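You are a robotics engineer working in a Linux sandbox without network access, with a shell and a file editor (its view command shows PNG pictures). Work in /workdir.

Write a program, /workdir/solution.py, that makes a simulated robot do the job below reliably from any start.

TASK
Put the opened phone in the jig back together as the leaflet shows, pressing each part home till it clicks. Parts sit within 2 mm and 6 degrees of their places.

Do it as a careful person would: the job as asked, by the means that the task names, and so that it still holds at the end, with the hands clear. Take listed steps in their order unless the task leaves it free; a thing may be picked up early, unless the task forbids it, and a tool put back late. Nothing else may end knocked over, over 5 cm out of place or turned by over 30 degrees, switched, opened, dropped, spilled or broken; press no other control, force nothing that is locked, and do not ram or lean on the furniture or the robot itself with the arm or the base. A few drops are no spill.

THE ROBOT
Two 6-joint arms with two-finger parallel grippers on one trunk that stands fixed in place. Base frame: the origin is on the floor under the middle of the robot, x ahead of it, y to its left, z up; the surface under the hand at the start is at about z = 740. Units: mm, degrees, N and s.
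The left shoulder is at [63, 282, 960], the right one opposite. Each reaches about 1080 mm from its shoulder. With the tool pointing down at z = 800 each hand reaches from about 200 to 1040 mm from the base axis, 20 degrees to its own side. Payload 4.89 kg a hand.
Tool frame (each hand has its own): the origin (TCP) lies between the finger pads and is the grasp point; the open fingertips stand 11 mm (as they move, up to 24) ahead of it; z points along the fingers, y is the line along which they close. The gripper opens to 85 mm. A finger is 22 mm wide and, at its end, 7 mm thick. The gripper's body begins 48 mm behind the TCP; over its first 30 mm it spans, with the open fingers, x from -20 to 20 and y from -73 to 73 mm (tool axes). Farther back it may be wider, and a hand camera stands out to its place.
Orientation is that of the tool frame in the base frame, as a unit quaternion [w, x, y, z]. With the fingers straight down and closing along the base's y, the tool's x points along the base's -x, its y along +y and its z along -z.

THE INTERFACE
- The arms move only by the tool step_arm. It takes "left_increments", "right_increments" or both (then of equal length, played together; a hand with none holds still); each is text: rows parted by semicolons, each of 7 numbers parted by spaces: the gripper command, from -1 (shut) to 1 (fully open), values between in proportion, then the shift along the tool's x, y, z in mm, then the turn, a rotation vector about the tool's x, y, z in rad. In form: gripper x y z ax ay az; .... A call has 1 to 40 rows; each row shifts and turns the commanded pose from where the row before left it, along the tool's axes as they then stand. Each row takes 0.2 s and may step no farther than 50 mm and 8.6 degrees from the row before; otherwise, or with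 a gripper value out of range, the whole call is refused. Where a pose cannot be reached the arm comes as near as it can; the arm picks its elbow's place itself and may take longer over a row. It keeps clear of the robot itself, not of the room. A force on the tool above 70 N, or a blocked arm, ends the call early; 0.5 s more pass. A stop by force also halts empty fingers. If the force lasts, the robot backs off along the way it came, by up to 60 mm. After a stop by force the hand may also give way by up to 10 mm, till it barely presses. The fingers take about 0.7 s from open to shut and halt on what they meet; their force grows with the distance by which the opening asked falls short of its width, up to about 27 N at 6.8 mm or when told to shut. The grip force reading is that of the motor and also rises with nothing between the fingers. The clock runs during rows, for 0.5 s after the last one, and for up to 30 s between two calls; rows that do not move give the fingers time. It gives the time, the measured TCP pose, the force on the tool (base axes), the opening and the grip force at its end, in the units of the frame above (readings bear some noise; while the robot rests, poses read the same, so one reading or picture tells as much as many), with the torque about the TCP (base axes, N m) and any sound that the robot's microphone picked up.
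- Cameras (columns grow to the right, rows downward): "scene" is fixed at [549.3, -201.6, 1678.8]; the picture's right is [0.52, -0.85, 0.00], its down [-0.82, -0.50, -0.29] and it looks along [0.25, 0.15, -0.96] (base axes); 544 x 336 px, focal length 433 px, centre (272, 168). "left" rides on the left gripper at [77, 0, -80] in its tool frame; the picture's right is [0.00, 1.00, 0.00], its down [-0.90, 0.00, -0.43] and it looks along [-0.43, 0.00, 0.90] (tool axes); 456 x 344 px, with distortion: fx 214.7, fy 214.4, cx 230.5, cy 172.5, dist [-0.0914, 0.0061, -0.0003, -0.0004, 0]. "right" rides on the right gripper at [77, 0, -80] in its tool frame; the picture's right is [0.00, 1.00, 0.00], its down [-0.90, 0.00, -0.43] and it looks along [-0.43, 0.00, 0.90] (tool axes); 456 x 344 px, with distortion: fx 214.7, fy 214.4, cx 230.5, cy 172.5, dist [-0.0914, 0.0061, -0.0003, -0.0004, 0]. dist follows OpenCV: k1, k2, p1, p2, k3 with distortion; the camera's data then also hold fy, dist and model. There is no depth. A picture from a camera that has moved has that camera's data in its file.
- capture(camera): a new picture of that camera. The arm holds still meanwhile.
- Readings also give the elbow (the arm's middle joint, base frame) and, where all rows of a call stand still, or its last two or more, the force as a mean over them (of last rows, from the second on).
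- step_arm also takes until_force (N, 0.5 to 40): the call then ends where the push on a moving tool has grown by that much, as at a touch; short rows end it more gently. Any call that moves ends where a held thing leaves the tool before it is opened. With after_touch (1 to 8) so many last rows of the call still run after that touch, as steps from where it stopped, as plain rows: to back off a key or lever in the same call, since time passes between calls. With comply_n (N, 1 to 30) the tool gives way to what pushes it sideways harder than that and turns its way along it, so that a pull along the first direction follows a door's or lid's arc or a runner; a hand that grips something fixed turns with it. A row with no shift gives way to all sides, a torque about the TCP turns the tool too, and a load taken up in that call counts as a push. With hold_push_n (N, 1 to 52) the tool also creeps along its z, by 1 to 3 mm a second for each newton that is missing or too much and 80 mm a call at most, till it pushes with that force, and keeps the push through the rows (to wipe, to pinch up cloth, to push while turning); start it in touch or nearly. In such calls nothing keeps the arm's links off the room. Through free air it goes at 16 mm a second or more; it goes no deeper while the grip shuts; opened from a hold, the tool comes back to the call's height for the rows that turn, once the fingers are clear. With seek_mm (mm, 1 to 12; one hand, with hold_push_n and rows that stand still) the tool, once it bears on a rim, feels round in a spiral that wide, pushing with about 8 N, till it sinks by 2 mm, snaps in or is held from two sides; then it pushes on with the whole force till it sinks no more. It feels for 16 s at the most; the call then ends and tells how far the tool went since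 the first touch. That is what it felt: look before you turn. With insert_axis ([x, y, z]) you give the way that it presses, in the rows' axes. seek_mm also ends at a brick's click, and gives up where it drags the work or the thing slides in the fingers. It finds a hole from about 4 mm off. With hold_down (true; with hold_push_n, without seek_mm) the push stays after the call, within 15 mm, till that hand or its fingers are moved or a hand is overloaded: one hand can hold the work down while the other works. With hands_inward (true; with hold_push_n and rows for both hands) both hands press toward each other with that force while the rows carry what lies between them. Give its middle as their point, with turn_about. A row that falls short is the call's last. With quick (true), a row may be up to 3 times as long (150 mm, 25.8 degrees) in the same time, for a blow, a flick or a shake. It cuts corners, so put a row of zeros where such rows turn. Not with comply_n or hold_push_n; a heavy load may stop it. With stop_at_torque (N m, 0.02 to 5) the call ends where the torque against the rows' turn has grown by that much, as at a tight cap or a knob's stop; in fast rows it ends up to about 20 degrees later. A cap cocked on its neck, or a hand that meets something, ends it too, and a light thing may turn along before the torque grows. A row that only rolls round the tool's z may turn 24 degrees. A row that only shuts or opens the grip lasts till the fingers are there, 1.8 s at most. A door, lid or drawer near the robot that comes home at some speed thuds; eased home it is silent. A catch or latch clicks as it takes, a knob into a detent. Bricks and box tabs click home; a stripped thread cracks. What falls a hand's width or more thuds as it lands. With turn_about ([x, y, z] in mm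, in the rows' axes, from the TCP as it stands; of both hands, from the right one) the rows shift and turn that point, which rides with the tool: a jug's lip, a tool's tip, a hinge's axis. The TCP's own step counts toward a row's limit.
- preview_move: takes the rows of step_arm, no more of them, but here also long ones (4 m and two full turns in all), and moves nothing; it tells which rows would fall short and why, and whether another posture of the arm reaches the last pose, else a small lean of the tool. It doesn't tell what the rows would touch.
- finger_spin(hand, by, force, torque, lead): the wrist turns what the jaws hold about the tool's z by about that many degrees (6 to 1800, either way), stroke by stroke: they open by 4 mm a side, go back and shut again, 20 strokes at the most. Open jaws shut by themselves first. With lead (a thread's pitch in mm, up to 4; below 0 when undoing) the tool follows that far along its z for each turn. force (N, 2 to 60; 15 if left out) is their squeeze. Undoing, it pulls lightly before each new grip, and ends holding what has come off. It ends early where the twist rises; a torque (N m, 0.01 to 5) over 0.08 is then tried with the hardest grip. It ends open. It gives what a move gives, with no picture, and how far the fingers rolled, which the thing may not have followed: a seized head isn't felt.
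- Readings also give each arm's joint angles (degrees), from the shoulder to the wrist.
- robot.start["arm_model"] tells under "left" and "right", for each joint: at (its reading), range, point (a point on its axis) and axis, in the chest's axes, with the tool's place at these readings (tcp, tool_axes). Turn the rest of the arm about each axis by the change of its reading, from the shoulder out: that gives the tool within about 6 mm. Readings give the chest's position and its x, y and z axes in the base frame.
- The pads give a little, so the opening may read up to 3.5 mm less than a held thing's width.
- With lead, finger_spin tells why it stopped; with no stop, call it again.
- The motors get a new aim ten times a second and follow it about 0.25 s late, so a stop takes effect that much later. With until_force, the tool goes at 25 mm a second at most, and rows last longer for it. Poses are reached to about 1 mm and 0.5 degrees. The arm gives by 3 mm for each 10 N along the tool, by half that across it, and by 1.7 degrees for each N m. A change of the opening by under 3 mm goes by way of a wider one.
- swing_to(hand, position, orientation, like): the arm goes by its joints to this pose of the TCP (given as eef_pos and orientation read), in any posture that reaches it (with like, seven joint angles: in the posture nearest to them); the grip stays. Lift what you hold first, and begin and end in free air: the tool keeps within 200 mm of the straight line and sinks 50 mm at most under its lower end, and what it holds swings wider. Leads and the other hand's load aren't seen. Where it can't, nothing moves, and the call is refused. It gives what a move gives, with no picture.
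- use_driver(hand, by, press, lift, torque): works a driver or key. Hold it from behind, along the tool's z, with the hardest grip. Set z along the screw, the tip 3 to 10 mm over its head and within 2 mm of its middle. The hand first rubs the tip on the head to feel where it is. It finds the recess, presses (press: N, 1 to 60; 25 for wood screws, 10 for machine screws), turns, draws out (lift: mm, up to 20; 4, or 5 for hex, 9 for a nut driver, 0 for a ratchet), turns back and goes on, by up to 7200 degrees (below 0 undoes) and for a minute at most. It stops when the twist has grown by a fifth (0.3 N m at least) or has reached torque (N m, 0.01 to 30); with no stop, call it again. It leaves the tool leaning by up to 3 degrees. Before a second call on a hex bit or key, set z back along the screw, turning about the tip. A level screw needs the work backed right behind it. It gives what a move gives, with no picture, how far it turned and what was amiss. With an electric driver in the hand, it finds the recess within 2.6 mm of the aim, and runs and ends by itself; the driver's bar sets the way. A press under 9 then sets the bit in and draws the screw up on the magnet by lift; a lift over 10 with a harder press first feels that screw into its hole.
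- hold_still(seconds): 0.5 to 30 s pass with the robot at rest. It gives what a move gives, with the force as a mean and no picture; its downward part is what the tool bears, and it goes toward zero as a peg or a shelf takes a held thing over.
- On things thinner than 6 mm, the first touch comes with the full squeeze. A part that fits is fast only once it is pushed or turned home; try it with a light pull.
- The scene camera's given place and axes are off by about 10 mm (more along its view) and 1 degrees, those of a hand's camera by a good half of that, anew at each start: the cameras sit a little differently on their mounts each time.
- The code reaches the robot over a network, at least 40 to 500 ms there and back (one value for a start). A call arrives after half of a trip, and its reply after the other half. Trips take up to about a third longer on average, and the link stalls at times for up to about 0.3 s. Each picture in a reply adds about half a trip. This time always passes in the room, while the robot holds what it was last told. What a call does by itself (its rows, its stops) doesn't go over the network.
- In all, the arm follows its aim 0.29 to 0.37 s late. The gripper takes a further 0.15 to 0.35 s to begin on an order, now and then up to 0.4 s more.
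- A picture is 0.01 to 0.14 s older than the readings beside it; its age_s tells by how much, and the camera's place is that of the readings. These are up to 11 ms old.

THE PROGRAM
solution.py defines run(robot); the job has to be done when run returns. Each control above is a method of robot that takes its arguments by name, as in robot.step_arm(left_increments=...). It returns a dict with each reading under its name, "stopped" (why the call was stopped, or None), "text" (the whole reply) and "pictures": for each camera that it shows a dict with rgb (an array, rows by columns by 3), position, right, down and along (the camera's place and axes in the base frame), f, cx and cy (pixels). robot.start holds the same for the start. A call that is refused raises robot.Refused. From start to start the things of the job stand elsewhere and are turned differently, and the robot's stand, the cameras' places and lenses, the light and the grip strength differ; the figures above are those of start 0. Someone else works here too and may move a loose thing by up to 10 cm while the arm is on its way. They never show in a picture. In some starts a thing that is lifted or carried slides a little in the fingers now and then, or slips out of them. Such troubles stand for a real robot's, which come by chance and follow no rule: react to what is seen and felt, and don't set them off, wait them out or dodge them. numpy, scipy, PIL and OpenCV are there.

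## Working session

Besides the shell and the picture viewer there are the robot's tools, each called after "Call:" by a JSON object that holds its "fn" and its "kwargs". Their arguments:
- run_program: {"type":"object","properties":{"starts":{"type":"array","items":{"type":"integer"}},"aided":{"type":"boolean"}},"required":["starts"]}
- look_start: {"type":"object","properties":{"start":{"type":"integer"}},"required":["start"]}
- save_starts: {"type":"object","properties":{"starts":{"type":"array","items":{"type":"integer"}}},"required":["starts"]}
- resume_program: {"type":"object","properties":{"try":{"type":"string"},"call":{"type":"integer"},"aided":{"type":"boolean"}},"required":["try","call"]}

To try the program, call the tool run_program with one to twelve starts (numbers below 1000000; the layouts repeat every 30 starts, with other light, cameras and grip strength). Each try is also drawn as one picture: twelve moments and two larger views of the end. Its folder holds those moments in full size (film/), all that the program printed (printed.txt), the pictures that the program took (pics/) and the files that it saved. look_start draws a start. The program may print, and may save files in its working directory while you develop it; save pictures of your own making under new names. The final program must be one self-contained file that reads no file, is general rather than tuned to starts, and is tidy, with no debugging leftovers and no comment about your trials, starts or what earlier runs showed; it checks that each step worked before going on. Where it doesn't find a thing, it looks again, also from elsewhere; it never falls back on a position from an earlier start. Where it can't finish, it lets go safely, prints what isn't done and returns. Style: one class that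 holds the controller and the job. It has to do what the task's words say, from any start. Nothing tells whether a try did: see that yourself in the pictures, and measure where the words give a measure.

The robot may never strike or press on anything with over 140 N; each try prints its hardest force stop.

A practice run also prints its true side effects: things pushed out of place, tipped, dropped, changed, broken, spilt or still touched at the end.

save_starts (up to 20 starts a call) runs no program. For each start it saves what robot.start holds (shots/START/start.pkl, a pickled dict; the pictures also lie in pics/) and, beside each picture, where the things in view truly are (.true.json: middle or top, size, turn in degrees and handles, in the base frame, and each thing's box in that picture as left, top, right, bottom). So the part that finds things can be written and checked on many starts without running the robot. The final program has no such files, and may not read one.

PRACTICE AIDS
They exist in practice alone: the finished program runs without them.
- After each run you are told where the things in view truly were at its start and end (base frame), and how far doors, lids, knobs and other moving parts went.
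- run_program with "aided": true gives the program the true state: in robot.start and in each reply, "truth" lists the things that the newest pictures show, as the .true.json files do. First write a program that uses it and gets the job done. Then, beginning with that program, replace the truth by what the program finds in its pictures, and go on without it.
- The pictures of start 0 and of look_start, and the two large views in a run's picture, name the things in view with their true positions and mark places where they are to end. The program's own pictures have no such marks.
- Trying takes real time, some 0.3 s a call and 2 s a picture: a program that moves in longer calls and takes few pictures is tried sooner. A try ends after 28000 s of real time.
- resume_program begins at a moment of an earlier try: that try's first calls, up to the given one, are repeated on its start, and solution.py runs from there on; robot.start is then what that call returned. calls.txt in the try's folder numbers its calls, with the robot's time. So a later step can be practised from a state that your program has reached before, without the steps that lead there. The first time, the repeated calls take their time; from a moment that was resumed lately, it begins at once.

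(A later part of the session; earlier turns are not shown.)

```bash
cd /workdir && cp tmp/solution_042.py solution.py; python3 dev/sum8.py 047 "small camera" "small can"
```

```text
small camera
 10 G [9] b4.3 [3] bxD4.3 snap [5] | [5]
 11 G [-4] bx2.4 [-1] bxD2.5 [-8] cx2.3 [0] bxD4.5 [1] cx2.5 [0] bxD4.3 [10] b4.5 [6] bxD2.6 [-8] b4.5 [-6] bxD4.3 [-2] cx1.9 [-1] | [-1] N4.6 [0] snap [0]
 12 G [10] c4.3 [6] bxD4.2 [7] bx2.3 [-1] bxD1.9 [-8] c4.3 [-3] bxD4.2 [-2] b4.2 [-0] bxD4.9 [-0] bx2.4 [-0] bxD1.7 [-9] cx1.7 [-0] | [-0] N4.3 [1] snap [1]
 13 G [-6] cx1.7 [-0] bxD1.8 [-9] cx3.2 [9] bxD4.2 [8] bx2.2 [-0] bxD2.8 [-9] bx2.1 [1] bxD2.7 [-10] bx2.1 [-0] bxD4.2 [-2] cx3.2 [-0] | [-0] N4.5 [1] snap [1]
 14 G [9] cx1.5 [-0] snap bxD3.2 [-1] | [-1]
 15 G [-9] b4.0 [-7] snap STOPPED bxD3.1 [-4] | [-4]
 16 G [6] b4.4 [2] bxD2.5 [-10] b4.4 [-7] bxD4.5 snap [-1] | [-1]
 18 G [-8] cx2.3 [4] bxD3.7 snap [-2] | [-2]
 19 G [-9] cx1.8 [-0] bxD1.5 [-8] c4.4 [-5] bxD2.0 [-8] cx2.2 [-1] bxD1.8 [-9] cx1.7 [-0] bxD2.1 [-9] c4.3 [-0] snap STOPPED bxD3.8 [-2] | [-2]
 20 G [9] cx2.0 [-0] bxD2.3 [-8] cx1.8 [-0] bxD4.4 [-0] cx1.6 [-0] bxD3.5 [-9] bx2.1 [-0] bxD2.2 [-9] snap b3.8 [-6] | [-6]
small can
 10 G [-14] b2.5 [-4] D2.6 [-11] b2.6 [-4] D3.0 [-10] snap c2.7 [0] | [0]
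 11 G [-12 d2] b2.7 [3] D4.3 [7] snap c3.4 [-1] | [-1]
 12 G [-11] b2.9 [-2] D4.1 snap [2] | [2]
 13 G [-8] snap c3.2 [0] | [0]
 14 G [5] b3.0 [0] snap D2.8 STOPPED [-10] | [-10]
 15 G [10] b2.5 [-1] D4.0 [0] c2.6 [-4] D2.4 [-8] b2.3 [-3] D2.5 [4] c3.1 [-1] D2.7 [8] STOPPED b2.5 [1] snap D3.5 [3] | [3]
 16 G [-9] snap c3.5 [-0] | [-0]
 18 G [-14] b2.6 [0] D4.5 [0] b2.6 [1] D3.0 [7] snap STOPPED c2.9 [-1] | [-1]
 19 G [-10] b2.4 [0] snap D3.4 [-8] | [-8]
 20 G [8] b2.6 [1] D4.1 [-4] pop c3.1 [0] D4.2 [3] b3.2 [0] snap D3.2 [-4] | [-4] snap
```

```bash
cd /workdir; wc -l src/*.py; cat src/d_job.py | sed -n 1,420p
```

```text
   89 src/a_geo.py
   66 src/b_draw.py
  284 src/c_vis.py
  864 src/d_job.py
 1303 total
# ---------------------------------------------------------------- how each part is handled

def describe(name, seat, rest, period, grips, presses, clear, depth=4.0, ground=BLACK, base=None,
             ends=(), proud=False, dim=False):
    """seat: its top face when home, in the frame of the handset or of its base part.
    rest: the height of that face over the handset's floor while it waits on its rest.
    period: the turn after which it looks the same; 0 if it is round.
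    grips: (turn of the hand, width, x, y). presses: (turn of the hand, x, y, height).
    clear: how high the fingertips stay as they open, to spare the parts beside the seat.
    depth: how far the fingertips reach below its top face.
    ground: the colour around its seat.
    ends: where else a long part can be pinched when its middle lies hemmed in.
    proud: it stands high enough on its seat for the fingers to square it there.
    dim: its turn does not show against its seat, so it is squared there in any case.
    """
    drawing = DRAWINGS[name]
    length, width = np.ptp(drawing[0][0], axis=0)
    pinches = [(0, width, 0, 0), (90, length, 0, 0)]
    if length > OPEN:
        pinches = grips + [(0, width, x, 0) for x in ends]
    back = [(outline[::-1] * (1, -1), height, colour, wall)
            for outline, height, colour, wall in drawing[:1] + [p for p in drawing if not p[2]]]
    return Record(name=name, seat=at(*seat), rest=rest, period=period, grips=grips,
                  pinches=pinches, presses=presses, clear=clear, depth=depth, ground=ground,
                  base=base, drawing=drawing, back=back, radius=radius_of(drawing),
                  rim=rim_of(drawing[0][0]), thickness=drawing[0][3], proud=proud, dim=dim)


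OPEN = 85
PARTS = [
    describe("small camera", (-60.9, 17.6, 3.5), 3.5, 90, [(0, 8, 5, 0)], [(0, 6, 0, 0)],
             2.8, depth=3.5, dim=True),
    describe("earpiece", (-61.1, 0, 3), 3, 180, [(0, 14, 5.5, 0)], [(0, 6, -1, 0)],
             4, depth=3.6),
    describe("port board", (57.5, -7.8, 1.1), 1.1, 360, [(0, 38, -3, 0), (90, 14, 0, -7)],
             [(90, -1, 0, 2.2), (90, -1, -8, 0)], 4),
    describe("coin motor", (56.9, 21.3, 3), 2.8, 0, [(0, 10, -3, 0)], [(90, 0, -3, 0)],
             4, depth=3.6),
    describe("main board", (-5.55, 0, 1.1), 1.1, 360, [(0, 56, -24, 0), (90, 44.2, -25.4, 0)],
             [(90, -24, 0, 1.4), (0, -20, 12, 1.4)], 4),
    describe("small can", (-39.5, -18.2, 2.4), 0.8, 180, [(90, 13, 0, 0)], [(90, 0, 1, 0)],
             3.3, ground=BOARD, base="main board", proud=True),
    describe("large can", (-17.3, 15.9, 2.4), 0.8, 180, [(90, 22, 0, 2)], [(0, 0, 0, 0)],
             3.3, ground=BOARD, base="main board", proud=True),
    describe("large camera", (-39.4, 0, 4), 3.8, 90, [(0, 11, 0, 0)], [(0, 0, 0, 0)],
             4.2, ground=BOARD, base="main board", proud=True),
    describe("sim card", (-16.9, -15.4, 1.4), 1, 360, [(0, 15, 0, 0), (90, 22, 0, 0)],
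             [(0, 0, 0, 0)], 4.2, ground=(92, 94, 94), base="main board"),
    describe("camera cover", (-51.9, -0.1, 5.3), 1, 360, [(90, 30, 0, 0)],
             [(0, 0, 0, 0), (0, 0, 16, 0), (0, 0, -16, 0)], 4.3),
    describe("loudspeaker", (57.6, 0.3, 5.4), 1.7, 360, [(90, 18, 0, 0)],
             [(90, 0, 0, 0), (90, 0, 15, 0), (90, 0, -15, 0)], 4.2, ground=DARK),
    describe("battery", (20, -7.65, 5), 5.2, 360, [(0, 44, 0, 0), (90, 52, 0, 0)],
             [(90, 0, 0, 0), (90, -14, 0, 0), (90, 14, 0, 0)], 3.6, depth=4.5),
    describe("back cover", (0, 0.2, 7), 6.9, 360, [(0, 68, 0, 0), (0, 68, 25, 0), (0, 68, -25, 0)],
             [(90, 0, 0, 0), (90, -40, 0, 0), (90, 40, 0, 0)], 0, depth=4.2, ground=JIG,
             ends=(54, -54)),
]

BENCH = -13                 # height of the bench over the handset's floor
FLOOR_GUESS = 740 - BENCH   # height of that floor, until it has been measured
TRAVEL = 38                 # height of the TCP over that floor between places
FREE = (10, -135)           # the free bench before the jig
LEAFLET = 200               # about this far behind the handset stands the leaflet
ATTEMPTS = 30               # tries to get a part into its seat
SQUEEZE = 4                 # by how much the opening asked falls short of a part's width
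NIP = 3                     # the same for a thin edge, over which the fingertips would ride
STROKE = 4.6                # a smaller change of the opening would go by way of a wider one
EASING = ((1.3, 1.5, 3.5), (2, 1.6, 4.2), (3.5, 1.8, 4.8), (5, 1.9, 5.5))
GROUNDS = (TRAY, MAT, JIG, PLATE, BOARD, BLACK, DARK)
STATIONS = ((0, -24, 0), (-90, -24, 0), (-90, 24, 0), (0, 24, 0), (90, 24, 0), (90, -24, 0),
            (0, -8, 70), (0, -8, -70))
AROUND = ((-200, -80), (-200, 90), (0, 90), (200, 90), (200, -50))
FARTHER = ((0, -90), (-200, -220), (0, -220), (200, -200))
BENCH_GRID = level_grid(360, 240, 1.5) + (0, LEAFLET - 250, 0)
HAND = [(x, side * y, z) for side in (-1, 1) for x, y, z in (
    (-11, 50, -13), (11, 50, -13), (-20, 73, 48), (20, 73, 48), (-95, 25, 65), (-60, 60, 200))]
TOOL, FLIP = np.diag([-1.0, 1, -1, 1]), np.diag([1.0, -1, -1, 1])
CAMERA = frame((-77, 0, 80), Rotation.from_matrix(
    np.transpose([(0, 1, 0), (0.9023, 0, 0.4311), (0.4311, 0, -0.9023)])).as_matrix())
SIDE = {"left": 1, "right": -1}


class PhoneAssembly:
    """Drives the arms, looks through the hand cameras and does the job."""

    def __init__(self, robot):
        self.robot = robot
        self.reply = robot.start
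        self.hand = "right"
        self.asked = {hand: OPEN for hand in SIDE}
        self.sounds = []
        self.mounts = {}
        self.handset = at(z=FLOOR_GUESS)
        self.sightings = {}
        self.before = None
        self.tried = []
        self.seated = {}
        self.held = None

    # ------------------------------------------------------------ the arms

    def reading(self, name):
        return self.reply[f"{self.hand}_{name}"]

    def pose(self):
        w, x, y, z = self.reading("orientation")
        return frame(self.reading("eef_pos"), Rotation.from_quat((x, y, z, w)).as_matrix()) @ TOOL

    def arm_for(self, hand, pose):
        """The azimuth of the arm's plane and the shoulder-to-wrist distance for a hand pose."""
        shoulder = np.add(self.reply["chest position"], (60, 420 * SIDE[hand], 0))
        wrist = carry(pose, (0, 0, 242)) - shoulder
        azimuth = np.arctan2(wrist[1], wrist[0]) + SIDE[hand] * np.arcsin(133 / norm(wrist[:2]))
        ahead = np.array([np.cos(azimuth), np.sin(azimuth), 0])
        link = np.cross(np.cross((0, 0, 1), ahead), pose[:3, 2])
        joint = wrist - 100 * link / norm(link)
        return np.degrees(azimuth), np.hypot(joint @ ahead, joint[2])

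    def reaches(self, hand, pose):
        azimuth, stretch = self.arm_for(hand, pose)
        return stretch < 808 and abs(wrap(yaw_of(pose) - azimuth)) < 165

    def spares(self, pose):
        """Whether a hand keeps off the leaflet, which leans back and leaves room round a rest."""
        rest = (inv(self.handset) @ self.before.rest)[1, 3] if self.before else 0
        _, y, z = carry(inv(self.handset) @ pose, HAND).T
        return (y - (z - BENCH) / 2).max() < max(LEAFLET - 8, rest + 48)

    def bearing(self, hand, pose):
        """The direction from a shoulder to a place."""
        return np.degrees(np.arctan2(pose[1, 3] - 420 * SIDE[hand], pose[0, 3] - 60))

    def listen(self, reply):
        for line in reply["text"].splitlines():
            if line.startswith("heard:"):
                self.sounds += [word.strip() for word in line[6:].split(",")]
        return reply

    def send(self, steps, openings=None, **options):
        """Plays steps in the hand's axes; tells whether something stopped them."""
        openings = [self.asked[self.hand]] * len(steps) if openings is None else openings
        rows = [" ".join(f"{value:.5f}" for value in
                         (np.clip(opening / 42.5 - 1, -1, 1), *step * np.tile((-1, 1, -1), 2)))
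                for step, opening in zip(steps, openings)]
        self.asked[self.hand] = openings[-1]
        for first in range(0, len(rows), 40):
            increments = {f"{self.hand}_increments": "; ".join(rows[first:first + 40])}
            self.reply = self.listen(self.robot.step_arm(**increments, **options))
            if self.reply["stopped"]:
                return True
        return False

    def move(self, target, stride=40, pause=0, sweep=7.8, **options):
        """Goes straight to a pose, turning the way that the wrist's range allows."""
        start = self.pose()
        middle = self.arm_for(self.hand, target)[0]
        yaws = [middle + wrap(yaw_of(pose) - middle) for pose in (start, target)]
        leans = [(at(yaw=-yaw) @ pose)[:3, :3] for yaw, pose in zip(yaws, (start, target))]
        swing = Rotation.from_matrix(leans[0].T @ leans[1]).as_rotvec()
        shift = target[:3, 3] - start[:3, 3]
        angle = np.hypot(yaws[1] - yaws[0], np.degrees(norm(swing)))
        count = int(max(norm(shift) / stride, angle / sweep)) + 1
        path = [at(*(start[:3, 3] + s * shift), (1 - s) * yaws[0] + s * yaws[1])
                @ frame(axes=leans[0] @ Rotation.from_rotvec(s * swing).as_matrix())
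                for s in np.linspace(0, 1, count + 1)]
        steps = [difference(a, b) for a, b in zip(path, path[1:])]
        return self.send(steps + [np.zeros(6)] * pause, **options)

    def rise(self, height, stride=40, **options):
        return self.move(at(z=height) @ self.pose(), stride, **options)

    def travel(self, target, pause=0):
        """Goes to a pose by way of a height that clears the bench; tells whether it got there."""
        level = self.handset[2, 3] + TRAVEL
        if self.pose()[2, 3] < level - 3 and self.rise(level - self.pose()[2, 3], 10):
            return False
        low = target[2, 3] < level - 1
        if self.move(at(z=low * (level - target[2, 3])) @ target, pause=pause * (not low)):
            return False
        return not (low and self.move(target, 5, pause, until_force=4))

    def settle(self, target, tolerance=0.45):
        """Corrects the pose until the fingertips stand right; tells whether a touch stopped it."""
        tips = (0, 0, -fingertip(self.reading("opening")))
        for attempt in range(14):
            error = carry(target, tips) - carry(self.pose(), tips)
            error_here = error @ at(yaw=yaw_of(target))[:3, :3]
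            step = difference(self.pose(), target)
            askew = np.degrees(norm(step[3:])) > 0.6
            if abs(error_here).max() < tolerance + 0.02 * attempt and not askew:
                break
            step = step if askew else np.r_[error @ self.pose()[:3, :3], 0, 0, 0]
            count = int(max(norm(step[:3]) / 10, norm(step[3:]) / 0.1)) + 1
            if self.send([step / count] * count + [np.zeros(6)], until_force=4):
                return True
        return False

    def fingers(self, opening, **options):
        self.send([np.zeros(6)] * 5, [opening] * 5, **options)

    def park(self):
        """Lifts the hand and draws it back to its own side."""
        self.rise(max(0, self.handset[2, 3] + 120 - self.pose()[2, 3]))
        self.move(at(400, 500 * SIDE[self.hand], 1030))

    def change_to(self, hand):
        if hand != self.hand:
            self.park()
            self.hand = hand
        if hand not in self.mounts:
            self.calibrate()

    # ------------------------------------------------------------ the cameras

    def picture(self):
        data = self.listen(self.robot.capture(camera=self.hand))["pictures"][self.hand]
        axes = Rotation.from_matrix(np.c_[data["right"], data["down"], data["along"]])
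        offset, mount, correction = self.mounts.get(self.hand, (np.zeros(3), CAMERA, np.eye(4)))
        given = at(*offset) @ frame(data["position"], axes.as_matrix())
        return Record(image=data["rgb"].astype(np.float32), camera=given @ correction,
                      hand=given @ inv(mount), opening=self.reading("opening"),
                      lens=(data["f"], data["fy"], data["cx"], data["cy"], *data["dist"][:4]))

    def look(self, place, yaw, distance, angle, lean=0):
        """Takes a picture that shows a place at an angle from the fingers' direction."""
        for lean in range(lean, 41, 4):
            hand = at(*place[:3, 3], yaw, lean) @ at(lean=angle) @ at(z=distance)
            hand = hand @ at(lean=-angle) @ at(*-CAMERA[:3, 3])
            hand[2, 3] = max(hand[2, 3], self.handset[2, 3] + TRAVEL)
            if self.reaches(self.hand, hand) and (not self.mounts or self.spares(hand)):
                self.travel(hand, pause=2)
                return self.picture()
        return None

    def find_handset(self):
        """Looks over the bench from high up until the handset in its jig shows."""
        for yaw, x, y in product((0, 60), (640, 420), (0, -250, 250)):
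            place = at(x, y, FLOOR_GUESS)
            view = self.look(place, yaw, 330, 10)
            hits = view and match(view, HANDSET, JIG, place, 330, range(-180, 180, 5))
            if hits and hits[0][0] > 0.4:
                self.handset = hits[0][1]
                return
        raise RuntimeError("the handset was not found")

    def handset_drawing(self):
        """The handset with its seated parts; their own edges are left out."""
        return HANDSET + [(carry(self.seated[part.name], part.rim)[:, :2], 0,
                           part.drawing[0][2], None) for part in PARTS if part.name in self.seated]

    def calibrate(self):
        """Finds how the hand's camera sits, and the handset's pose, from views all round it."""
        drawing = self.handset_drawing()
        edges = edges_of(drawing, JIG)
        marks = np.array([(x, y, 0) for x in (-60, 0, 60) for y in (-35, 0, 35)])
        facing = yaw_of(self.handset) + 90 * round(
            (self.bearing(self.hand, self.handset) - yaw_of(self.handset)) / 90)
        views, pixels, offsets = [], [], []
        self.asked[self.hand] = OPEN
        for distance, (turn, lean, aside) in product((165, 190), STATIONS):
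            if distance > 165 and len(views) >= 6:
                break
            place = at(*self.handset[:3, 3], facing + turn) @ at(y=aside)
            view = self.look(place, facing + turn, distance, 12, lean)
            if view is None:
                continue
            hits = [hit for z in range(-24, 25, 6) for hit in
                    match(view, drawing, JIG, at(z=z) @ self.handset, 40, range(-6, 7, 2))]
            pose, share = fit([view], edges, best(hits)[1], (5, 5, 10, 2, 2, 3),
                              (3, 2, 2, 1.3, 0.8, 0.8))
            if share > 0.6:
                views.append(view)
                pixels.append(project(view, carry(pose, marks)))
                offsets.append((self.pose() @ CAMERA - view.camera)[:3, 3])
        if len(views) < 6:
            raise RuntimeError(f"the {self.hand} camera did not show the handset well")

        # The camera's given place differs from the hand's readings by a shift that is fixed in
        # the room and by one along its view.
        rates = np.vstack([np.c_[np.eye(3), -view.camera[:3, 2]] for view in views])
        *offset, ahead = np.linalg.lstsq(rates, np.ravel(offsets), rcond=None)[0]

        def errors(x):
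            corners = carry(self.handset @ at(*x[6:]), marks)
            return np.ravel([project(Record(camera=at(*offset) @ view.camera @ nudge(x),
                                            lens=view.lens), corners) - seen
                             for view, seen in zip(views, pixels)])

        x = least_squares(errors, np.zeros(10), loss="soft_l1", f_scale=0.3, x_scale="jac").x
        sd = errors(x).std()
        self.mounts[self.hand] = offset, CAMERA @ at(z=ahead), nudge(x)
        self.handset = self.handset @ at(*x[6:])
        self.note("calibrated", x, sd, len(views), np.r_[offset, ahead])

    def note(self, *things):
        pass

    def survey(self, parts, places, grounds=(TRAY,)):
        """Looks down on places and notes where the parts may lie, the likeliest first."""
        self.asked[self.hand] = OPEN
        hits = {part.name: [] for part in parts}
        for place in (self.handset @ at(*place) for place in places):
            view = self.look(place, yaw_of(self.handset) + 90, 215, 12)
            for part in parts if view else ():
                yaws = range(0, part.period or 1, int(np.clip(150 / part.radius, 5, 15)))
                level = at(*place[:2, 3], self.handset[2, 3] + part.rest, yaw_of(self.handset))
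                for ground in grounds:
                    hits[part.name] += match(view, part.drawing, ground, level, 150, yaws, 3)
        firsts = [best(found) for found in hits.values() if found]
        for part in sorted(parts, key=lambda part: -part.radius):
            self.sightings[part.name] = self.rank(part, hits[part.name], firsts)

    def rank(self, part, hits, firsts):
        """The places that look like a part. One in the jig or on another part counts less."""
        def merit(hit):
            score, pose = hit
            x, y, _ = abs(carry(inv(self.handset), pose[:3, 3]))
            taken = any(rival > score + 0.15 and norm((pose - place)[:2, 3]) < 8
                        for rival, place in firsts)
            return score - 0.2 * (x < 85 and y < 50 or taken or self.covered(part, pose))

        places = []
        for score, pose in sorted(hits, key=merit, reverse=True):
            if (score > 0.25 and (inv(self.handset) @ pose)[1, 3] < LEAFLET
                    and all(norm((pose - place)[:2, 3]) > 8 for place in places)):
                places.append(pose)
        return places

    def covered(self, part, pose, depth=np.inf):
        """Whether a place lies on a larger waiting part, whose marks may look like this one."""
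        for other in self.waiting():
            if other.radius > part.radius and self.sightings.get(other.name):
                x, y, z = carry(inv(self.sightings[other.name][0]), pose[:3, 3])
                outline = other.drawing[0][0].astype(np.float32)
                if abs(z) < depth and cv2.pointPolygonTest(outline, (x, y), True) > -2:
                    return True
        return False

    def waiting(self):
        return [part for part in PARTS if part.name not in self.seated]

    def way_round(self, part, start):
        """A place to pass with a part, so that it is not carried over those that still wait."""
        others = [(self.sightings[other.name][0][:2, 3], other.radius + part.radius + 5)
                  for other in self.waiting()
                  if self.sightings.get(other.name) and other is not part]
        ends = start[:2, 3], self.seat(part)[:2, 3]

        def cost(point):
            path = np.vstack([np.linspace(end, point[:2], 30) for end in ends])
            legs = [norm(point[:2] - end) for end in ends]
            return sum(legs) + 0.02 * max(legs) + 8 * sum(
                max(0, room - norm(path - place, axis=1).min()) for place, room in others)

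        points = carry(self.handset @ at(y=-50), level_grid(220, 170, 15)).reshape(-1, 3)
        return at(*min(points, key=cost))

    def remember(self, part):
        """Pictures the bench along a part's way, so that it can be found should it fall."""
        self.change_to("right")
        self.asked[self.hand] = OPEN
        rest = (self.sightings[part.name] or [self.handset @ at(*FREE)])[0]
        places = (self.handset @ at(*FREE), self.handset, self.way_round(part, rest), rest)
        views = list(filter(None, (self.look(place, yaw_of(self.handset) + 90, 215, 20)
                                   for place in places)))
        self.before = Record(views=views, rest=rest,
                             clutter=clutter(views, carry(self.handset @ at(z=-5), BENCH_GRID)))

    def changed_places(self, part, last):
        """Where the bench has changed most since a part lay on its rest; the likeliest first."""
        self.asked[self.hand] = OPEN
        stale = carry(self.before.rest, part.rim)
        grids = np.array([carry(self.handset @ at(z=z), BENCH_GRID) for z in (-10, -3, 4)])
        scores = np.zeros(grids.shape[:3])
        for view in self.before.views:
            self.travel(view.hand, pause=2)
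            now = self.picture()
            scores += [cv2.GaussianBlur(changes(view, now, stale, grid), (0, 0), part.radius / 3)
                       for grid in grids]
        scores *= (scores > 0.8) * (1 + np.exp(-(norm(grids - last[:3, 3], axis=-1) / 35) ** 2))
        places = []
        while len(places) < 3 and scores.max() > 0:
            spot = np.unravel_index(scores.argmax(), scores.shape)
            places.append(at(*grids[spot]))
            self.note("changed", part.name, scores[spot], places[-1])
            scores[norm(grids - grids[spot], axis=-1) < 1.5 * part.radius + 8] = 0
        return places

    def crowding(self, points):
        """How near each of some points lies to an edge that the bench had before the part fell."""
        x, y, _ = np.moveaxis((carry(inv(self.handset), points) - BENCH_GRID[0, 0]) / 1.5, -1, 0)
        return map_coordinates(self.before.clutter, (y, x), order=1, cval=1)

    def free_ways(self, part, pose):
        """Frames under a part whose x points to where the bench is plain, the plainest first."""
        rim, free, ways = carry(pose, part.rim), (self.handset @ at(*FREE) - pose)[:3, 3], []
        for yaw in range(0, 360, 30):
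            way = at(*pose[:2, 3], self.handset[2, 3] + BENCH, yaw)
            leading = rim[carry(inv(way), rim)[:, 0] > 0]
            swept = self.crowding([leading + step * way[:3, 0] for step in range(6, 37, 3)])
            ways.append((swept[:5].max(0).mean() + swept.max(0).mean()
                         - 0.1 * way[:3, 0] @ free / (norm(free) + 30), way))
        return [way for _, way in sorted(ways, key=lambda entry: entry[0])]

    def view_of(self, part, pose, turn):
        self.asked[self.hand] = OPEN
        return self.look(pose, self.bearing(self.hand, pose) + turn,
                         max(135, 2.4 * part.radius), 24)

    def rests(self, part, pose):
        """Whether a part lies face up, level and as high as on its rest."""
        return (abs(self.handset[2, 3] + part.rest - pose[2, 3]) < 2
                and part.radius * slope_of(pose) < 2.5 and pose[2, 2] > 0)

    def measure(self, part, guess):
        """Measures a part on its rest, from two sides; None if it does not lie so."""
        views, spots = [], []
        for turn in (30, -30):
            view = self.view_of(part, guess, turn)
```

```bash
cd /workdir; sed -n 420,870p src/d_job.py
```

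```text
            view = self.view_of(part, guess, turn)
            yaws = range(-12, 13, 3) if part.period else [0]
            hits = [(*hit, ground) for ground in GROUNDS if view
                    for hit in match(view, part.drawing, ground, guess, 14, yaws)]
            if not hits:
                return None
            score, guess, ground = best(hits)
            views.append(view)
            spots.append(guess[:3, 3])
        guess = at(*crossing([view.camera[:3, 3] for view in views], spots), yaw_of(guess))
        edges, spin = edges_of(part.drawing, ground), 6 if part.period else 0.01
        pose, share = fit(views, edges, guess, (3, 3, 4, 12, 12, spin), (3, 2, 1.3, 0.8, 0.8))
        self.note("measured", part.name, score, share, pose, 0, GROUNDS.index(ground))
        if score + share < 1.22 or not self.rests(part, pose):
            return None
        guess = at(*pose[:2, 3], self.handset[2, 3] + part.rest, yaw_of(pose))
        return fit(views, edges, guess, (3, 3, 0.1, 0.01, 0.01, spin))[0]

    def examine(self, part, guess, either_face=False):
        """Measures a part that may lie in any way, from four sides; None if it is not there."""
        views = list(filter(None, (self.view_of(part, guess, turn) for turn in (80, 30, -30, -80))))
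        others = [self.sightings[other.name][0] for other in PARTS if other is not part
                  and self.sightings.get(other.name) and 0.5 < other.radius / part.radius < 2]
        for drawing in (part.drawing, part.back)[:(1 + either_face) * (len(views) > 1)]:
            merit, pose = locate(views, drawing, at(*guess[:2, 3], self.handset[2, 3]))
            alike = likeness(views, part.drawing, pose)
            self.note("examined", part.name, merit, alike if drawing is part.drawing else -1, pose)
            if (any(norm((pose - other)[:3, 3]) < 5 for other in others)
                    or self.covered(part, pose, 0.6 * part.thickness)):
                continue
            lowest = self.handset[2, 3] + BENCH + part.thickness
            if pose[2, 3] < lowest + 1 or part.radius * slope_of(pose) < 1.1:
                pose = at(*pose[:2, 3], max(pose[2, 3], lowest), yaw_of(pose))
            if drawing is part.back and merit > 1.05:
                return pose @ FLIP
            if alike > 0.3 and merit + 0.6 * alike > 1.45:
                return pose
        return None

    def seat(self, part):
        return self.handset @ self.seated.get(part.base, np.eye(4)) @ part.seat

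    def inspect(self, part):
        """Looks straight down on a part's seat; gives the part's pose there, or None."""
        seat = self.seat(part)
        self.asked[self.hand] = 0
        view = self.look(seat, yaw_of(self.handset) + 90, 128 + 0.3 * part.radius, 4, -4)
        hits = view and match(view, part.drawing, part.ground, seat, 5,
                              range(-15, 16, 3) if part.period else [0])
        if not hits:
            return None
        pose, share = fit([view], edges_of(part.drawing, part.ground), hits[0][1],
                          (2, 2, 0.01, 0.01, 0.01, 8 if part.period else 0.01))
        self.note("inspected", part.name, hits[0][0], share, pose)
        if hits[0][0] + share < 1:
            pose = self.examine(part, seat)
        return None if pose is None else at(*pose[:2, 3], seat[2, 3], yaw_of(pose))

    def near(self, part, pose, distance, angle):
        """Whether a part lies within a distance and an angle of its seat."""
        offset = inv(self.seat(part)) @ pose
        return (norm(offset[:2, 3]) < distance and offset[2, 2] > 0
                and abs(wrap(yaw_of(offset), part.period or 1)) < angle)

    def recognise(self, part):
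        """Measures a part at the places noted for it; None if it is at none of them."""
        for guess in self.sightings[part.name][:3]:
            pose = None if self.tried else self.measure(part, guess)
            pose = self.examine(part, guess, guess[2, 2] < 0) if pose is None else pose
            if pose is not None:
                return pose
        return None

    def find(self, part, widely):
        """Seeks a part where last seen, where the bench has changed, then farther and farther.

        Notes the place where it most likely lies, and gives its pose if it was made out.
        """
        self.change_to("right")
        places, pose = self.sightings[part.name][:1] or [self.before.rest], self.recognise(part)
        if pose is None:
            places = self.changed_places(part, places[0]) + places
            for place in places:
                pose = self.examine(part, place, place is places[0]) if pose is None else pose
        for search in ((self.waiting(), AROUND), ([part], AROUND + FARTHER, GROUNDS)):
            if pose is None and widely:
                self.survey(*search)
                pose = self.recognise(part)
        self.sightings[part.name] = [places[0] if pose is None else pose]
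        return pose

    # ------------------------------------------------------------ handling a part

    def grip_of(self, part, turn, width, x, y, lean, pinch):
        """The hand in a part's frame. A pinch takes it with the leant fingertips' low corners."""
        if pinch:
            corner = max(1, part.thickness / 3.5 / np.tan(np.radians(max(lean, 20))))
            return (at(x, y, -part.depth, turn) @ at(-corner, lean=lean)
                    @ at(11, 0, fingertip(width)))
        return at(x, y, 0, turn, lean) @ at(min(lean / 4, 5), 0, fingertip(width) - part.depth)

    def awkwardness(self, target, spot, width, pinch):
        """The cost of a grip for being askew, like one tried before, or among other things."""
        away = abs(wrap(yaw_of(target) - yaw_of(self.handset) - 90))
        repeats = sum((abs(target[:3, 1] @ old[:3, 1]) > 0.9)
                      + 0.5 * (target[:3, 0] @ old[:3, 0] > 0.9)
                      for old, old_spot in self.tried[1:] if norm(spot - old_spot) < 27)
        tips = carry(target, [[(x, side * (width / 2 + gap), -fingertip(width))
                               for side in (-1, 1) for gap in (2, 6, 10)]
                              for x in (10, 3, -4, -11)])
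        return (away / 40 + 40 * (away > 125) + 80 * abs(target[2, 1]) + 15 * repeats
                + 40 * pinch * self.crowding(tips).max(1).mean())

    def plan(self, part, pose, pinch):
        """The best way to grip or to pinch a part; None if there is none."""
        hands, usual, seat, ways = SIDE, 20 * pinch, self.seat(part), []
        if pose[2, 2] < 0:
            hands, usual, pose = ["right"], 32, pose @ FLIP
        grips, spins = part.pinches if pinch else part.grips, range(0, 360, part.period or 30)
        for hand, rank, spin, flip in product(hands, range(len(grips)), spins, (0, 180)):
            turn, width, x, y = grips[rank]
            lies = pose @ at(yaw=spin)
            spot = carry(lies, (x, y, 0))
            for lean in (*range(usual, 41, 2), *range(usual - 2, 3, -2)):
                grip = self.grip_of(part, turn + flip, width, x, y, lean, pinch)
                target = lies @ grip
                if (target[2, 0] > 0.26 * pinch - 0.01 and target[2, 2] > 0.72
                        and self.spares(target) and self.reaches(hand, target)
                        and self.reaches(hand, seat @ grip)):
                    cost = (abs(lean - usual) + 3 * rank + 4 * (hand != self.hand)
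                            + abs(wrap(yaw_of(lies) - yaw_of(seat))) / 60
                            + self.awkwardness(target, spot, width, pinch))
                    ways.append(Record(cost=cost, hand=hand, width=width, grip=grip, lies=lies,
                                       spot=spot, pinch=pinch))
                    break
        return min(ways, key=lambda way: way.cost, default=None)

    def way_to_take(self, part, pose):
        """A part on its rest is gripped squarely; one that lies anywhere else is pinched."""
        return (not self.tried and self.rests(part, pose) and self.plan(part, pose, False)
                or self.plan(part, pose, True))

    def holding(self):
        return (-3.6 < self.reading("opening") - self.held.width < 2
                and self.reading("grasp_force") > 1.2)

    def pick(self, part, way):
        """Takes a part and lifts it a little, unless it clicks; tells whether it came along."""
        self.change_to(way.hand)
        target, pinch, fast = way.lies @ way.grip, way.pinch, self.fast()
        self.asked[self.hand] = way.width + (6 if pinch else 7)
        self.tried.append((target, way.spot))
        touched = (not self.travel(way.lies @ at(z=9) @ way.grip)
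                   or self.settle(way.lies @ at(z=7) @ way.grip, 0.6 if pinch else 1)
                   or self.move(target, 0.5 if pinch else 1.5, until_force=2.5)
                   or self.settle(target))
        if touched and (not pinch or difference(target, self.pose())[2] > part.depth + 1):
            self.note("blocked", part.name, difference(target, self.pose())[:3])
            self.rise(8, 4)
            return False
        if not pinch:
            self.centre(way.width)
            self.fingers(way.width + 6)
            self.settle(target, 0.6)
        push = {"hold_push_n": 3} if touched else {}
        for gap in (6, -NIP) if pinch and part.thickness < 2.5 else (1.3, -SQUEEZE):
            self.fingers(way.width + gap, **push)
        x, _, z = difference(target, self.pose())[:3]
        self.held = Record(width=way.width, pose=inv(way.grip @ at(x, 0, z)))
        self.note("gripped", part.name, way, np.array([x, _, z]))
        return (self.fast() <= fast and not self.rise(8, 3)
                and self.fast() <= fast and self.holding())

    def centre(self, width):
        """Closes the fingers lightly, which sets a part square and midway between them."""
        self.fingers(width - 1.7 + STROKE)
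        self.fingers(width - 1.7)

    def put(self, part):
        """Lets the held part down into its seat; tells whether it got there."""
        target = self.seat(part) @ at(z=1.6) @ inv(self.held.pose)
        corners = carry(target, [(x, 0, -fingertip(self.held.width)) for x in (-11, 11)])
        target = at(z=max(0, self.handset[2, 3] + part.clear - corners[:, 2].min())) @ target
        passing = self.pose()
        passing[:3, 3] = self.way_round(part, passing)[:3, 3] + (0, 0, TRAVEL)
        if self.reaches(self.hand, passing) and not (self.travel(passing) and self.holding()):
            return False
        if not (self.travel(at(z=5) @ target, pause=1) and self.holding()):
            return False
        self.note("over", part.name)
        self.settle(at(z=4) @ target, 0.8)
        if self.move(target, 0.5, until_force=2):
            target[2, 3] = self.pose()[2, 3] + 0.6
            self.note("touched", part.name)
        self.settle(target)
        self.note("releasing", part.name)
        self.release()
        return True

    def turn_over(self, part):
        """Stands the held part on the free bench, past upright, so that it falls face up."""
        free, height = self.handset @ at(*FREE, BENCH), 60 + 1.3 * part.radius
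        above = at(*free[:2, 3], free[2, 3] + height, self.bearing(self.hand, free) - 110)
        if not (self.rise(above[2, 3] - self.pose()[2, 3], 10) or self.move(above)
                or self.move(above @ at(lean=-72))):
            self.rise(22 - height, 1, until_force=2)
            self.note("turned", part.name)
            self.fingers(self.held.width + 12)
            self.held = None
            self.move(self.pose() @ at(z=part.radius), 5)
            self.rise(60, 10)
        self.move(above)

    def feel(self, ways, least):
        """Lowers the shut fingertips on a part; gives the first of some ways that they can go."""
        self.asked[self.hand] = 0
        for way, flip, lean in product(ways, (0, 180), range(least, 41, 4)):
            hand = way @ at(z=42, yaw=flip, lean=lean) @ at(min(lean / 2, 11), 0, fingertip(0))
            stroke = [at(*step * way[:3, 0] - (0, 0, 30)) @ hand for step in (-15, 20)]
            if abs(wrap(yaw_of(hand) - yaw_of(self.handset) - 90)) < 125 and all(
                    self.spares(pose) and self.reaches(self.hand, pose) for pose in stroke):
                if self.travel(hand) and not self.settle(hand, 0.8):
                    self.rise(-42, 0.6, until_force=1.5)
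                    self.note("stirring", least)
                    return way[:3, :3]
                break
        return None

    def drag(self, ways, lean, *legs):
        """Draws a part along under the fingertips."""
        axes = self.feel(ways, lean)
        if axes is not None:
            self.send([np.zeros(6)] * 6, hold_push_n=3)
            for leg in legs:
                self.move(at(*axes[:, :2] @ leg) @ self.pose(), 1, hold_push_n=3)
            self.note("stirred", "drag")

    def shove(self, ways, room, depth):
        """Feels for the top of a part and pushes it from behind; one on edge topples."""
        axes = self.feel(ways, 0)
        if axes is not None:
            self.rise(5)
            self.move(at(*-(13 + room) * axes[:, 0]) @ self.pose(), 5, until_force=3)
            self.rise(-5 - depth, 0.5, until_force=1.5)
            self.move(at(*(16 + room) * axes[:, 0]) @ self.pose(), 1.5, until_force=4)
            self.note("stirred", "shove")

    def stir(self, part, made_out, count):
        """Shifts a part that cannot be taken as it lies, or that was not made out.

        The widest part fills the room beside the jig: it is drawn up onto what it leans on, or
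        pushed along until its end stands out.
        """
        pose = self.sightings[part.name][0]
        ways = self.free_ways(part, pose @ at(*part.pinches[0][2:]) if part.radius > 50 else pose)
        downhill = sorted(ways, key=lambda way: -way[:3, 0] @ pose[:3, 2] * pose[2, 2])
        x, y, _ = carry(inv(downhill[-1]) @ pose, part.rim).T
        high_edge, phase = x[abs(y) < 6].max(), count % 3
        if part.radius > 60 and slope_of(pose) > 0.15 and phase != 1:
            self.drag([downhill[-1] @ at(high_edge - 6)], 20, (30, 0))
        elif part.radius > 60:
            inward = pose[:3, 0] @ (self.handset - pose)[:3, 3] > 0
            outward = at(*ways[0][:3, 3], yaw_of(pose) + 180 * inward)
            self.shove([outward @ at(24 - part.rim[:, 0].max())], 24, 3)
        elif slope_of(pose) > 0.35 and phase < 2:
            self.shove(downhill[phase:], high_edge, 2.5 - phase)
        elif made_out or phase == 1:
            self.drag(ways[phase:], 20, (22, 0))
        elif phase == 0:
            self.drag(ways, 0, (9, 9), (9, -9))
        else:
            self.shove(ways[phase:], 8, 2.5)
        self.rise(8, 4)

    def release(self):
        self.fingers(self.reading("opening") + STROKE)
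        self.held = None
        self.rise(8, 4)

    def let_go(self):
        """Sets down, right below the hand, whatever is still between the fingers."""
        if self.held and self.holding():
            self.rise(-45, 0.8, until_force=2)
            self.release()
        self.held = None

    def touch(self, place, spot, height, stride, force):
        """Brings the shut fingertips down on a spot of a part, until they bear on it."""
        turn, x, y, z = spot
        target = place @ at(x, y, z + fingertip(0) + height, turn)
        self.asked[self.hand] = 0
        if self.travel(target) and not self.settle(target, 0.8):
            self.rise(-height - 2, stride, until_force=force)

    def slide(self, part, pose, push):
        """Draws a part that lies a little off toward its seat, under a light fingertip."""
        seat = self.seat(part)
        yaw = wrap(yaw_of(pose) - yaw_of(seat), part.period or 1e-6)
        lies = at(*pose[:2, 3], seat[2, 3], yaw_of(seat) + yaw)
        self.touch(lies, part.presses[0], 6, 0.25, 1.2)
        self.note("sliding", part.name)
        self.move(seat @ inv(lies) @ self.pose(), 0.4, pause=2, sweep=1.5, hold_push_n=push)
        self.note("slid", part.name)
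        self.rise(6, 6)

    def press(self, part):
        """Presses a part with the shut fingertips; tells whether it clicked."""
        clicks = self.clicks()
        for spot in part.presses:
            self.touch(self.seat(part), spot, 4.5, 0.5, 3)
            if self.clicks() == clicks:
                self.send([np.zeros(6)] * 4, hold_push_n=8)
            self.note("pressed", part.name)
            self.rise(6, 6)
            if self.clicks() > clicks:
                return True
        return False

    def square(self, part, pose):
        """Turns a part straight where it lies on its seat, by closing the fingers lightly on it."""
        turn, width, x, y = part.grips[0]
        seat = self.seat(part)
        target = (at(*pose[:2, 3], seat[2, 3], yaw_of(seat))
                  @ at(x, y, fingertip(width) - 1.5, turn))
        self.asked[self.hand] = np.ptp(carry(inv(target) @ pose, part.rim)[:, 1]) + 5
        if self.travel(at(z=6) @ target) and not self.settle(at(z=5) @ target, 0.6):
            if self.move(target, 0.5, until_force=2):
                target[2, 3] = self.pose()[2, 3] + 0.2
            self.settle(target)
            self.centre(width)
            self.note("squared", part.name)
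            self.release()

    def easable(self, part, pose):
        """Whether a part can be set right where it lies. The main board's seats do not guide."""
        turnable = part.proud or not part.base
        return pose is not None and self.near(part, pose, 7, 25 if turnable else 5.6)

    def ease_home(self, part, clicks, steps):
        """Checks how a part lies in its seat, sets it right and presses it until it clicks."""
        for step, (push, distance, angle) in enumerate(EASING[:steps]):
            pose = self.inspect(part) if self.clicks() == clicks else None
            if not self.easable(part, pose):
                return
            if part.proud and not self.near(part, pose, 7, angle) or part.dim and step == 0:
                self.square(part, pose)
            elif not (self.near(part, pose, distance, angle) and self.press(part)):
                self.slide(part, pose, push)

    def clicks(self):
        return self.sounds.count("snap")

    def fast(self):
        """How many parts were heard to click home and not to come loose again."""
        return self.clicks() - self.sounds.count("pop")

    def mend(self):
        """Presses the seated parts again, the last first, while one was heard to come loose."""
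        suspects = [part for part in PARTS if part.name in self.seated]
        while self.fast() < len(self.seated):
            if not suspects:
                raise RuntimeError("a part came loose and did not click home again")
            self.press(suspects.pop())

    def confirm(self, part):
        """Looks at a part after a click; tells whether that click was its own."""
        pose = self.inspect(part)
        if self.fast() <= len(self.seated) and (pose is None or not self.near(part, pose, 3, 8)):
            return False
        pose = self.seat(part) if pose is None else pose
        if not self.near(part, pose, 2, 6):
            print(f"The {part.name} has clicked, but looks off its place.")
        self.note("done", part.name, self.near(part, pose, 2, 6))
        self.sightings[part.name] = [pose]
        self.seated[part.name] = inv(self.handset) @ pose
        return True

    def deliver(self, part, pose, steps):
        """Takes the held part to its seat and notes where it has gone.

        It goes to the free bench instead if it is face down, or if another part has come loose.
        """
        clicks, free = self.clicks(), self.handset @ at(*FREE)
        self.sightings[part.name] = [free]
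        if pose[2, 2] < 0:
            self.turn_over(part)
        elif self.fast() < len(self.seated):
            self.travel(at(z=20) @ free @ inv(self.held.pose))
            self.let_go()
            self.mend()
        elif self.put(part):
            self.sightings[part.name] = [self.seat(part)]
            self.ease_home(part, clicks, steps)
        else:
            place = self.pose() @ self.held.pose
            self.sightings[part.name] = [at(*place[:2, 3], self.handset[2, 3])]
            self.note("lost", part.name)

    def assemble(self, part):
        """Lays a part in its seat, as often as that takes, and presses it home."""
        self.tried, misses, stirs = [], 0, 0
        self.remember(part)
        for attempt in range(ATTEMPTS):
            clicks, steps = self.clicks(), 2 + attempt // 4
            pose = self.find(part, stirs % 3 == 0)
            way = None if pose is None else self.way_to_take(part, pose)
            elsewhere = pose is not None and norm((pose - self.before.rest)[:2, 3]) > 20
            if elsewhere and not self.tried:
                self.remember(part)
            elif attempt % 2 and misses < 2 and self.easable(part, pose):
                self.ease_home(part, clicks, steps)
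            elif way is None or misses == 2:
                self.stir(part, pose is not None, stirs)
                misses, stirs = 0, stirs + 1
            elif self.pick(part, way):
                clicks, misses = self.clicks(), 0
                self.deliver(part, pose, steps)
            else:
                self.note("missed", part.name)
                misses += 1
            self.let_go()
            if self.clicks() > clicks and self.confirm(part):
                self.mend()
                return
        raise RuntimeError(f"the {part.name} did not click home")

    def run(self):
        try:
            self.hand = "left"
            self.park()
            self.hand = "right"
            self.find_handset()
            self.calibrate()
            self.survey(PARTS, AROUND)
            for part in PARTS:
                self.assemble(part)
        except (RuntimeError, self.robot.Refused) as trouble:
            left = ", ".join(part.name for part in self.waiting())
            print(f"Not done: {trouble}. Still to be fitted: {left or 'nothing'}.")
            self.let_go()
        self.park()


def run(robot):
    PhoneAssembly(robot).run()
```

```bash
cd /workdir; cat dev/x16.py; cat dev/clean.py; cat dev/ed.py; ls tmp | head -80
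```

```text
class X(Logged):
    TEST=('small camera','small can'); done=(); gap=1.7; label='N'
    def centre(self,w): self.fingers(w-self.gap+STROKE); self.fingers(w-self.gap)
    def note(self,what,*a):
        if what=='squared': print('  SQ',self.label,self.tips(a[0]),self.reading('ft_force'))
        else: super().note(what,*a)
    def variant(self,part,pose,label,yaw=0):
        self.label=label; self.gap={'D':1.2,'b':1.7,'c':2.7}[label[0]]; H=self.handset; p=part
        if 'x' in label: p=replace(part,grips=[(0,8,8.5,-0.2)],rim=part.rim*0.85)
        self.square(replace(p,seat=p.seat@at(yaw=yaw)),pose); self.gap=1.7; self.label='N'
    def put(self,part):
        if part.name in self.TEST and part.name not in self.done:
            self.done+=(part.name,); r=self.rng; c=self.clicks()
            big=lambda: r.choice([-1,1])*(r.uniform(7,14) if part.base else 9)
            self.held.pose=self.held.pose@at(*r.uniform(-1,1,2)*bool(part.base),0,big())
            if not super().put(part): return False
            for k in range(6):
                if k: self.variant(part,pose,'D' if part.base else 'bxD',big())
                pose=self.inspect(part)
                if self.clicks()>c or pose is None: break
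                self.variant(part,pose,r.choice(['b','c'] if part.base else ['b','c','bx','cx'])); pose=self.inspect(part)
                if self.clicks()>c or pose is None: break
            print('  END'); return True
        return super().put(part)
    def assemble(self,part):
        if part.name in self.TEST+('main board','earpiece'):
            try: super().assemble(part)
            except RuntimeError as e:
                print('  GAVE UP',e); self.let_go(); self.seated[part.name]=inv(self.handset)@self.seat(part)
                while self.fast()<len(self.seated): self.sounds.append('snap'); self.nsound+=1
ATTEMPTS=3
def run(robot):
    import traceback,sys
    try: j=X(robot); j.rng=np.random.default_rng(int(abs(robot.start['left_eef_pos'][0])*10)); j.run()
    except Exception: traceback.print_exc(file=sys.stdout)
    print('\n'*3000)
import re,glob
t=''.join(open(f).read() for f in sorted(glob.glob('/workdir/src/[a-d]_*.py')))
t=t.replace('''    def note(self, *things):
        pass

''','')
t=''.join(l for l in t.splitlines(True) if 'self.note(' not in l and not l.strip().startswith('sd = '))
open('/workdir/solution.py','w').write(t)
compile(t,'s','exec')
for i,l in enumerate(t.splitlines()):
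    if len(l)>100 or l!=l.rstrip(): print(i+1,len(l),l)
print(len(t.splitlines()),'lines')
import sys
class Ed:
    def __init__(s,f): s.f='/workdir/'+f; s.t=open(s.f).read()
    def sub(s,a,b):
        assert s.t.count(a)==1,(s.t.count(a),a); s.t=s.t.replace(a,b)
    def between(s,a,b,new):
        i=s.t.index(a); j=s.t.index(b,i); s.t=s.t[:i]+new+s.t[j:]
    def save(s): open(s.f,'w').write(s.t)
a.png
avg.npy
b.png
cal0.pkl
cases.pkl
check_040_0.png
check_040_1.png
check_041_0.png
check_041_1.png
e.py
extra_040_start85_11.png
extra_040_start85_12.png
extra_040_start91_6.png
extra_040_start93_2.png
extra_040_start93_6.png
extra_040_start95_12.png
extra_040_start95_9.png
extra_041_start104_11.png
extra_041_start106_12.png
extra_041_start107_7.png
extra_042_start111_4.png
extra_042_start112_5.png
extra_042_start113_5.png
extra_042_start20417_11.png
extra_042_start20417_7.png
fuse0.pkl
leaflet.png
loc0.pkl
loc1.pkl
o1.txt
o2.txt
o3.txt
o4.txt
peaks.pkl
pose0.pkl
ref2.pkl
scenes0.png
scenes1.png
scenes2.png
seek.pkl
seek.txt
seek2.pkl
solution_026.py
solution_039.py
solution_042.py
src_020
src_022
src_023
src_026
src_028
src_032
src_034
src_038
src_039
src_041
sv_034_start40.pkl
sv_034_start41.pkl
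sv_034_start42.pkl
sv_034_start43.pkl
sv_034_start44.pkl
sv_034_start45.pkl
sv_034_start46.pkl
sv_034_start47.pkl
sv_034_start48.pkl
sv_034_start49.pkl
sv_036_start47.pkl
sv_036_start49.pkl
sv_036_start50.pkl
sv_036_start51.pkl
sv_036_start52.pkl
sv_036_start53.pkl
sv_036_start54.pkl
sv_036_start55.pkl
sv_036_start56.pkl
sv_036_start57.pkl
sv_036_start58.pkl
sv_036_start59.pkl
sv_038_start60.pkl
sv_038_start61.pkl
sv_038_start62.pkl
```

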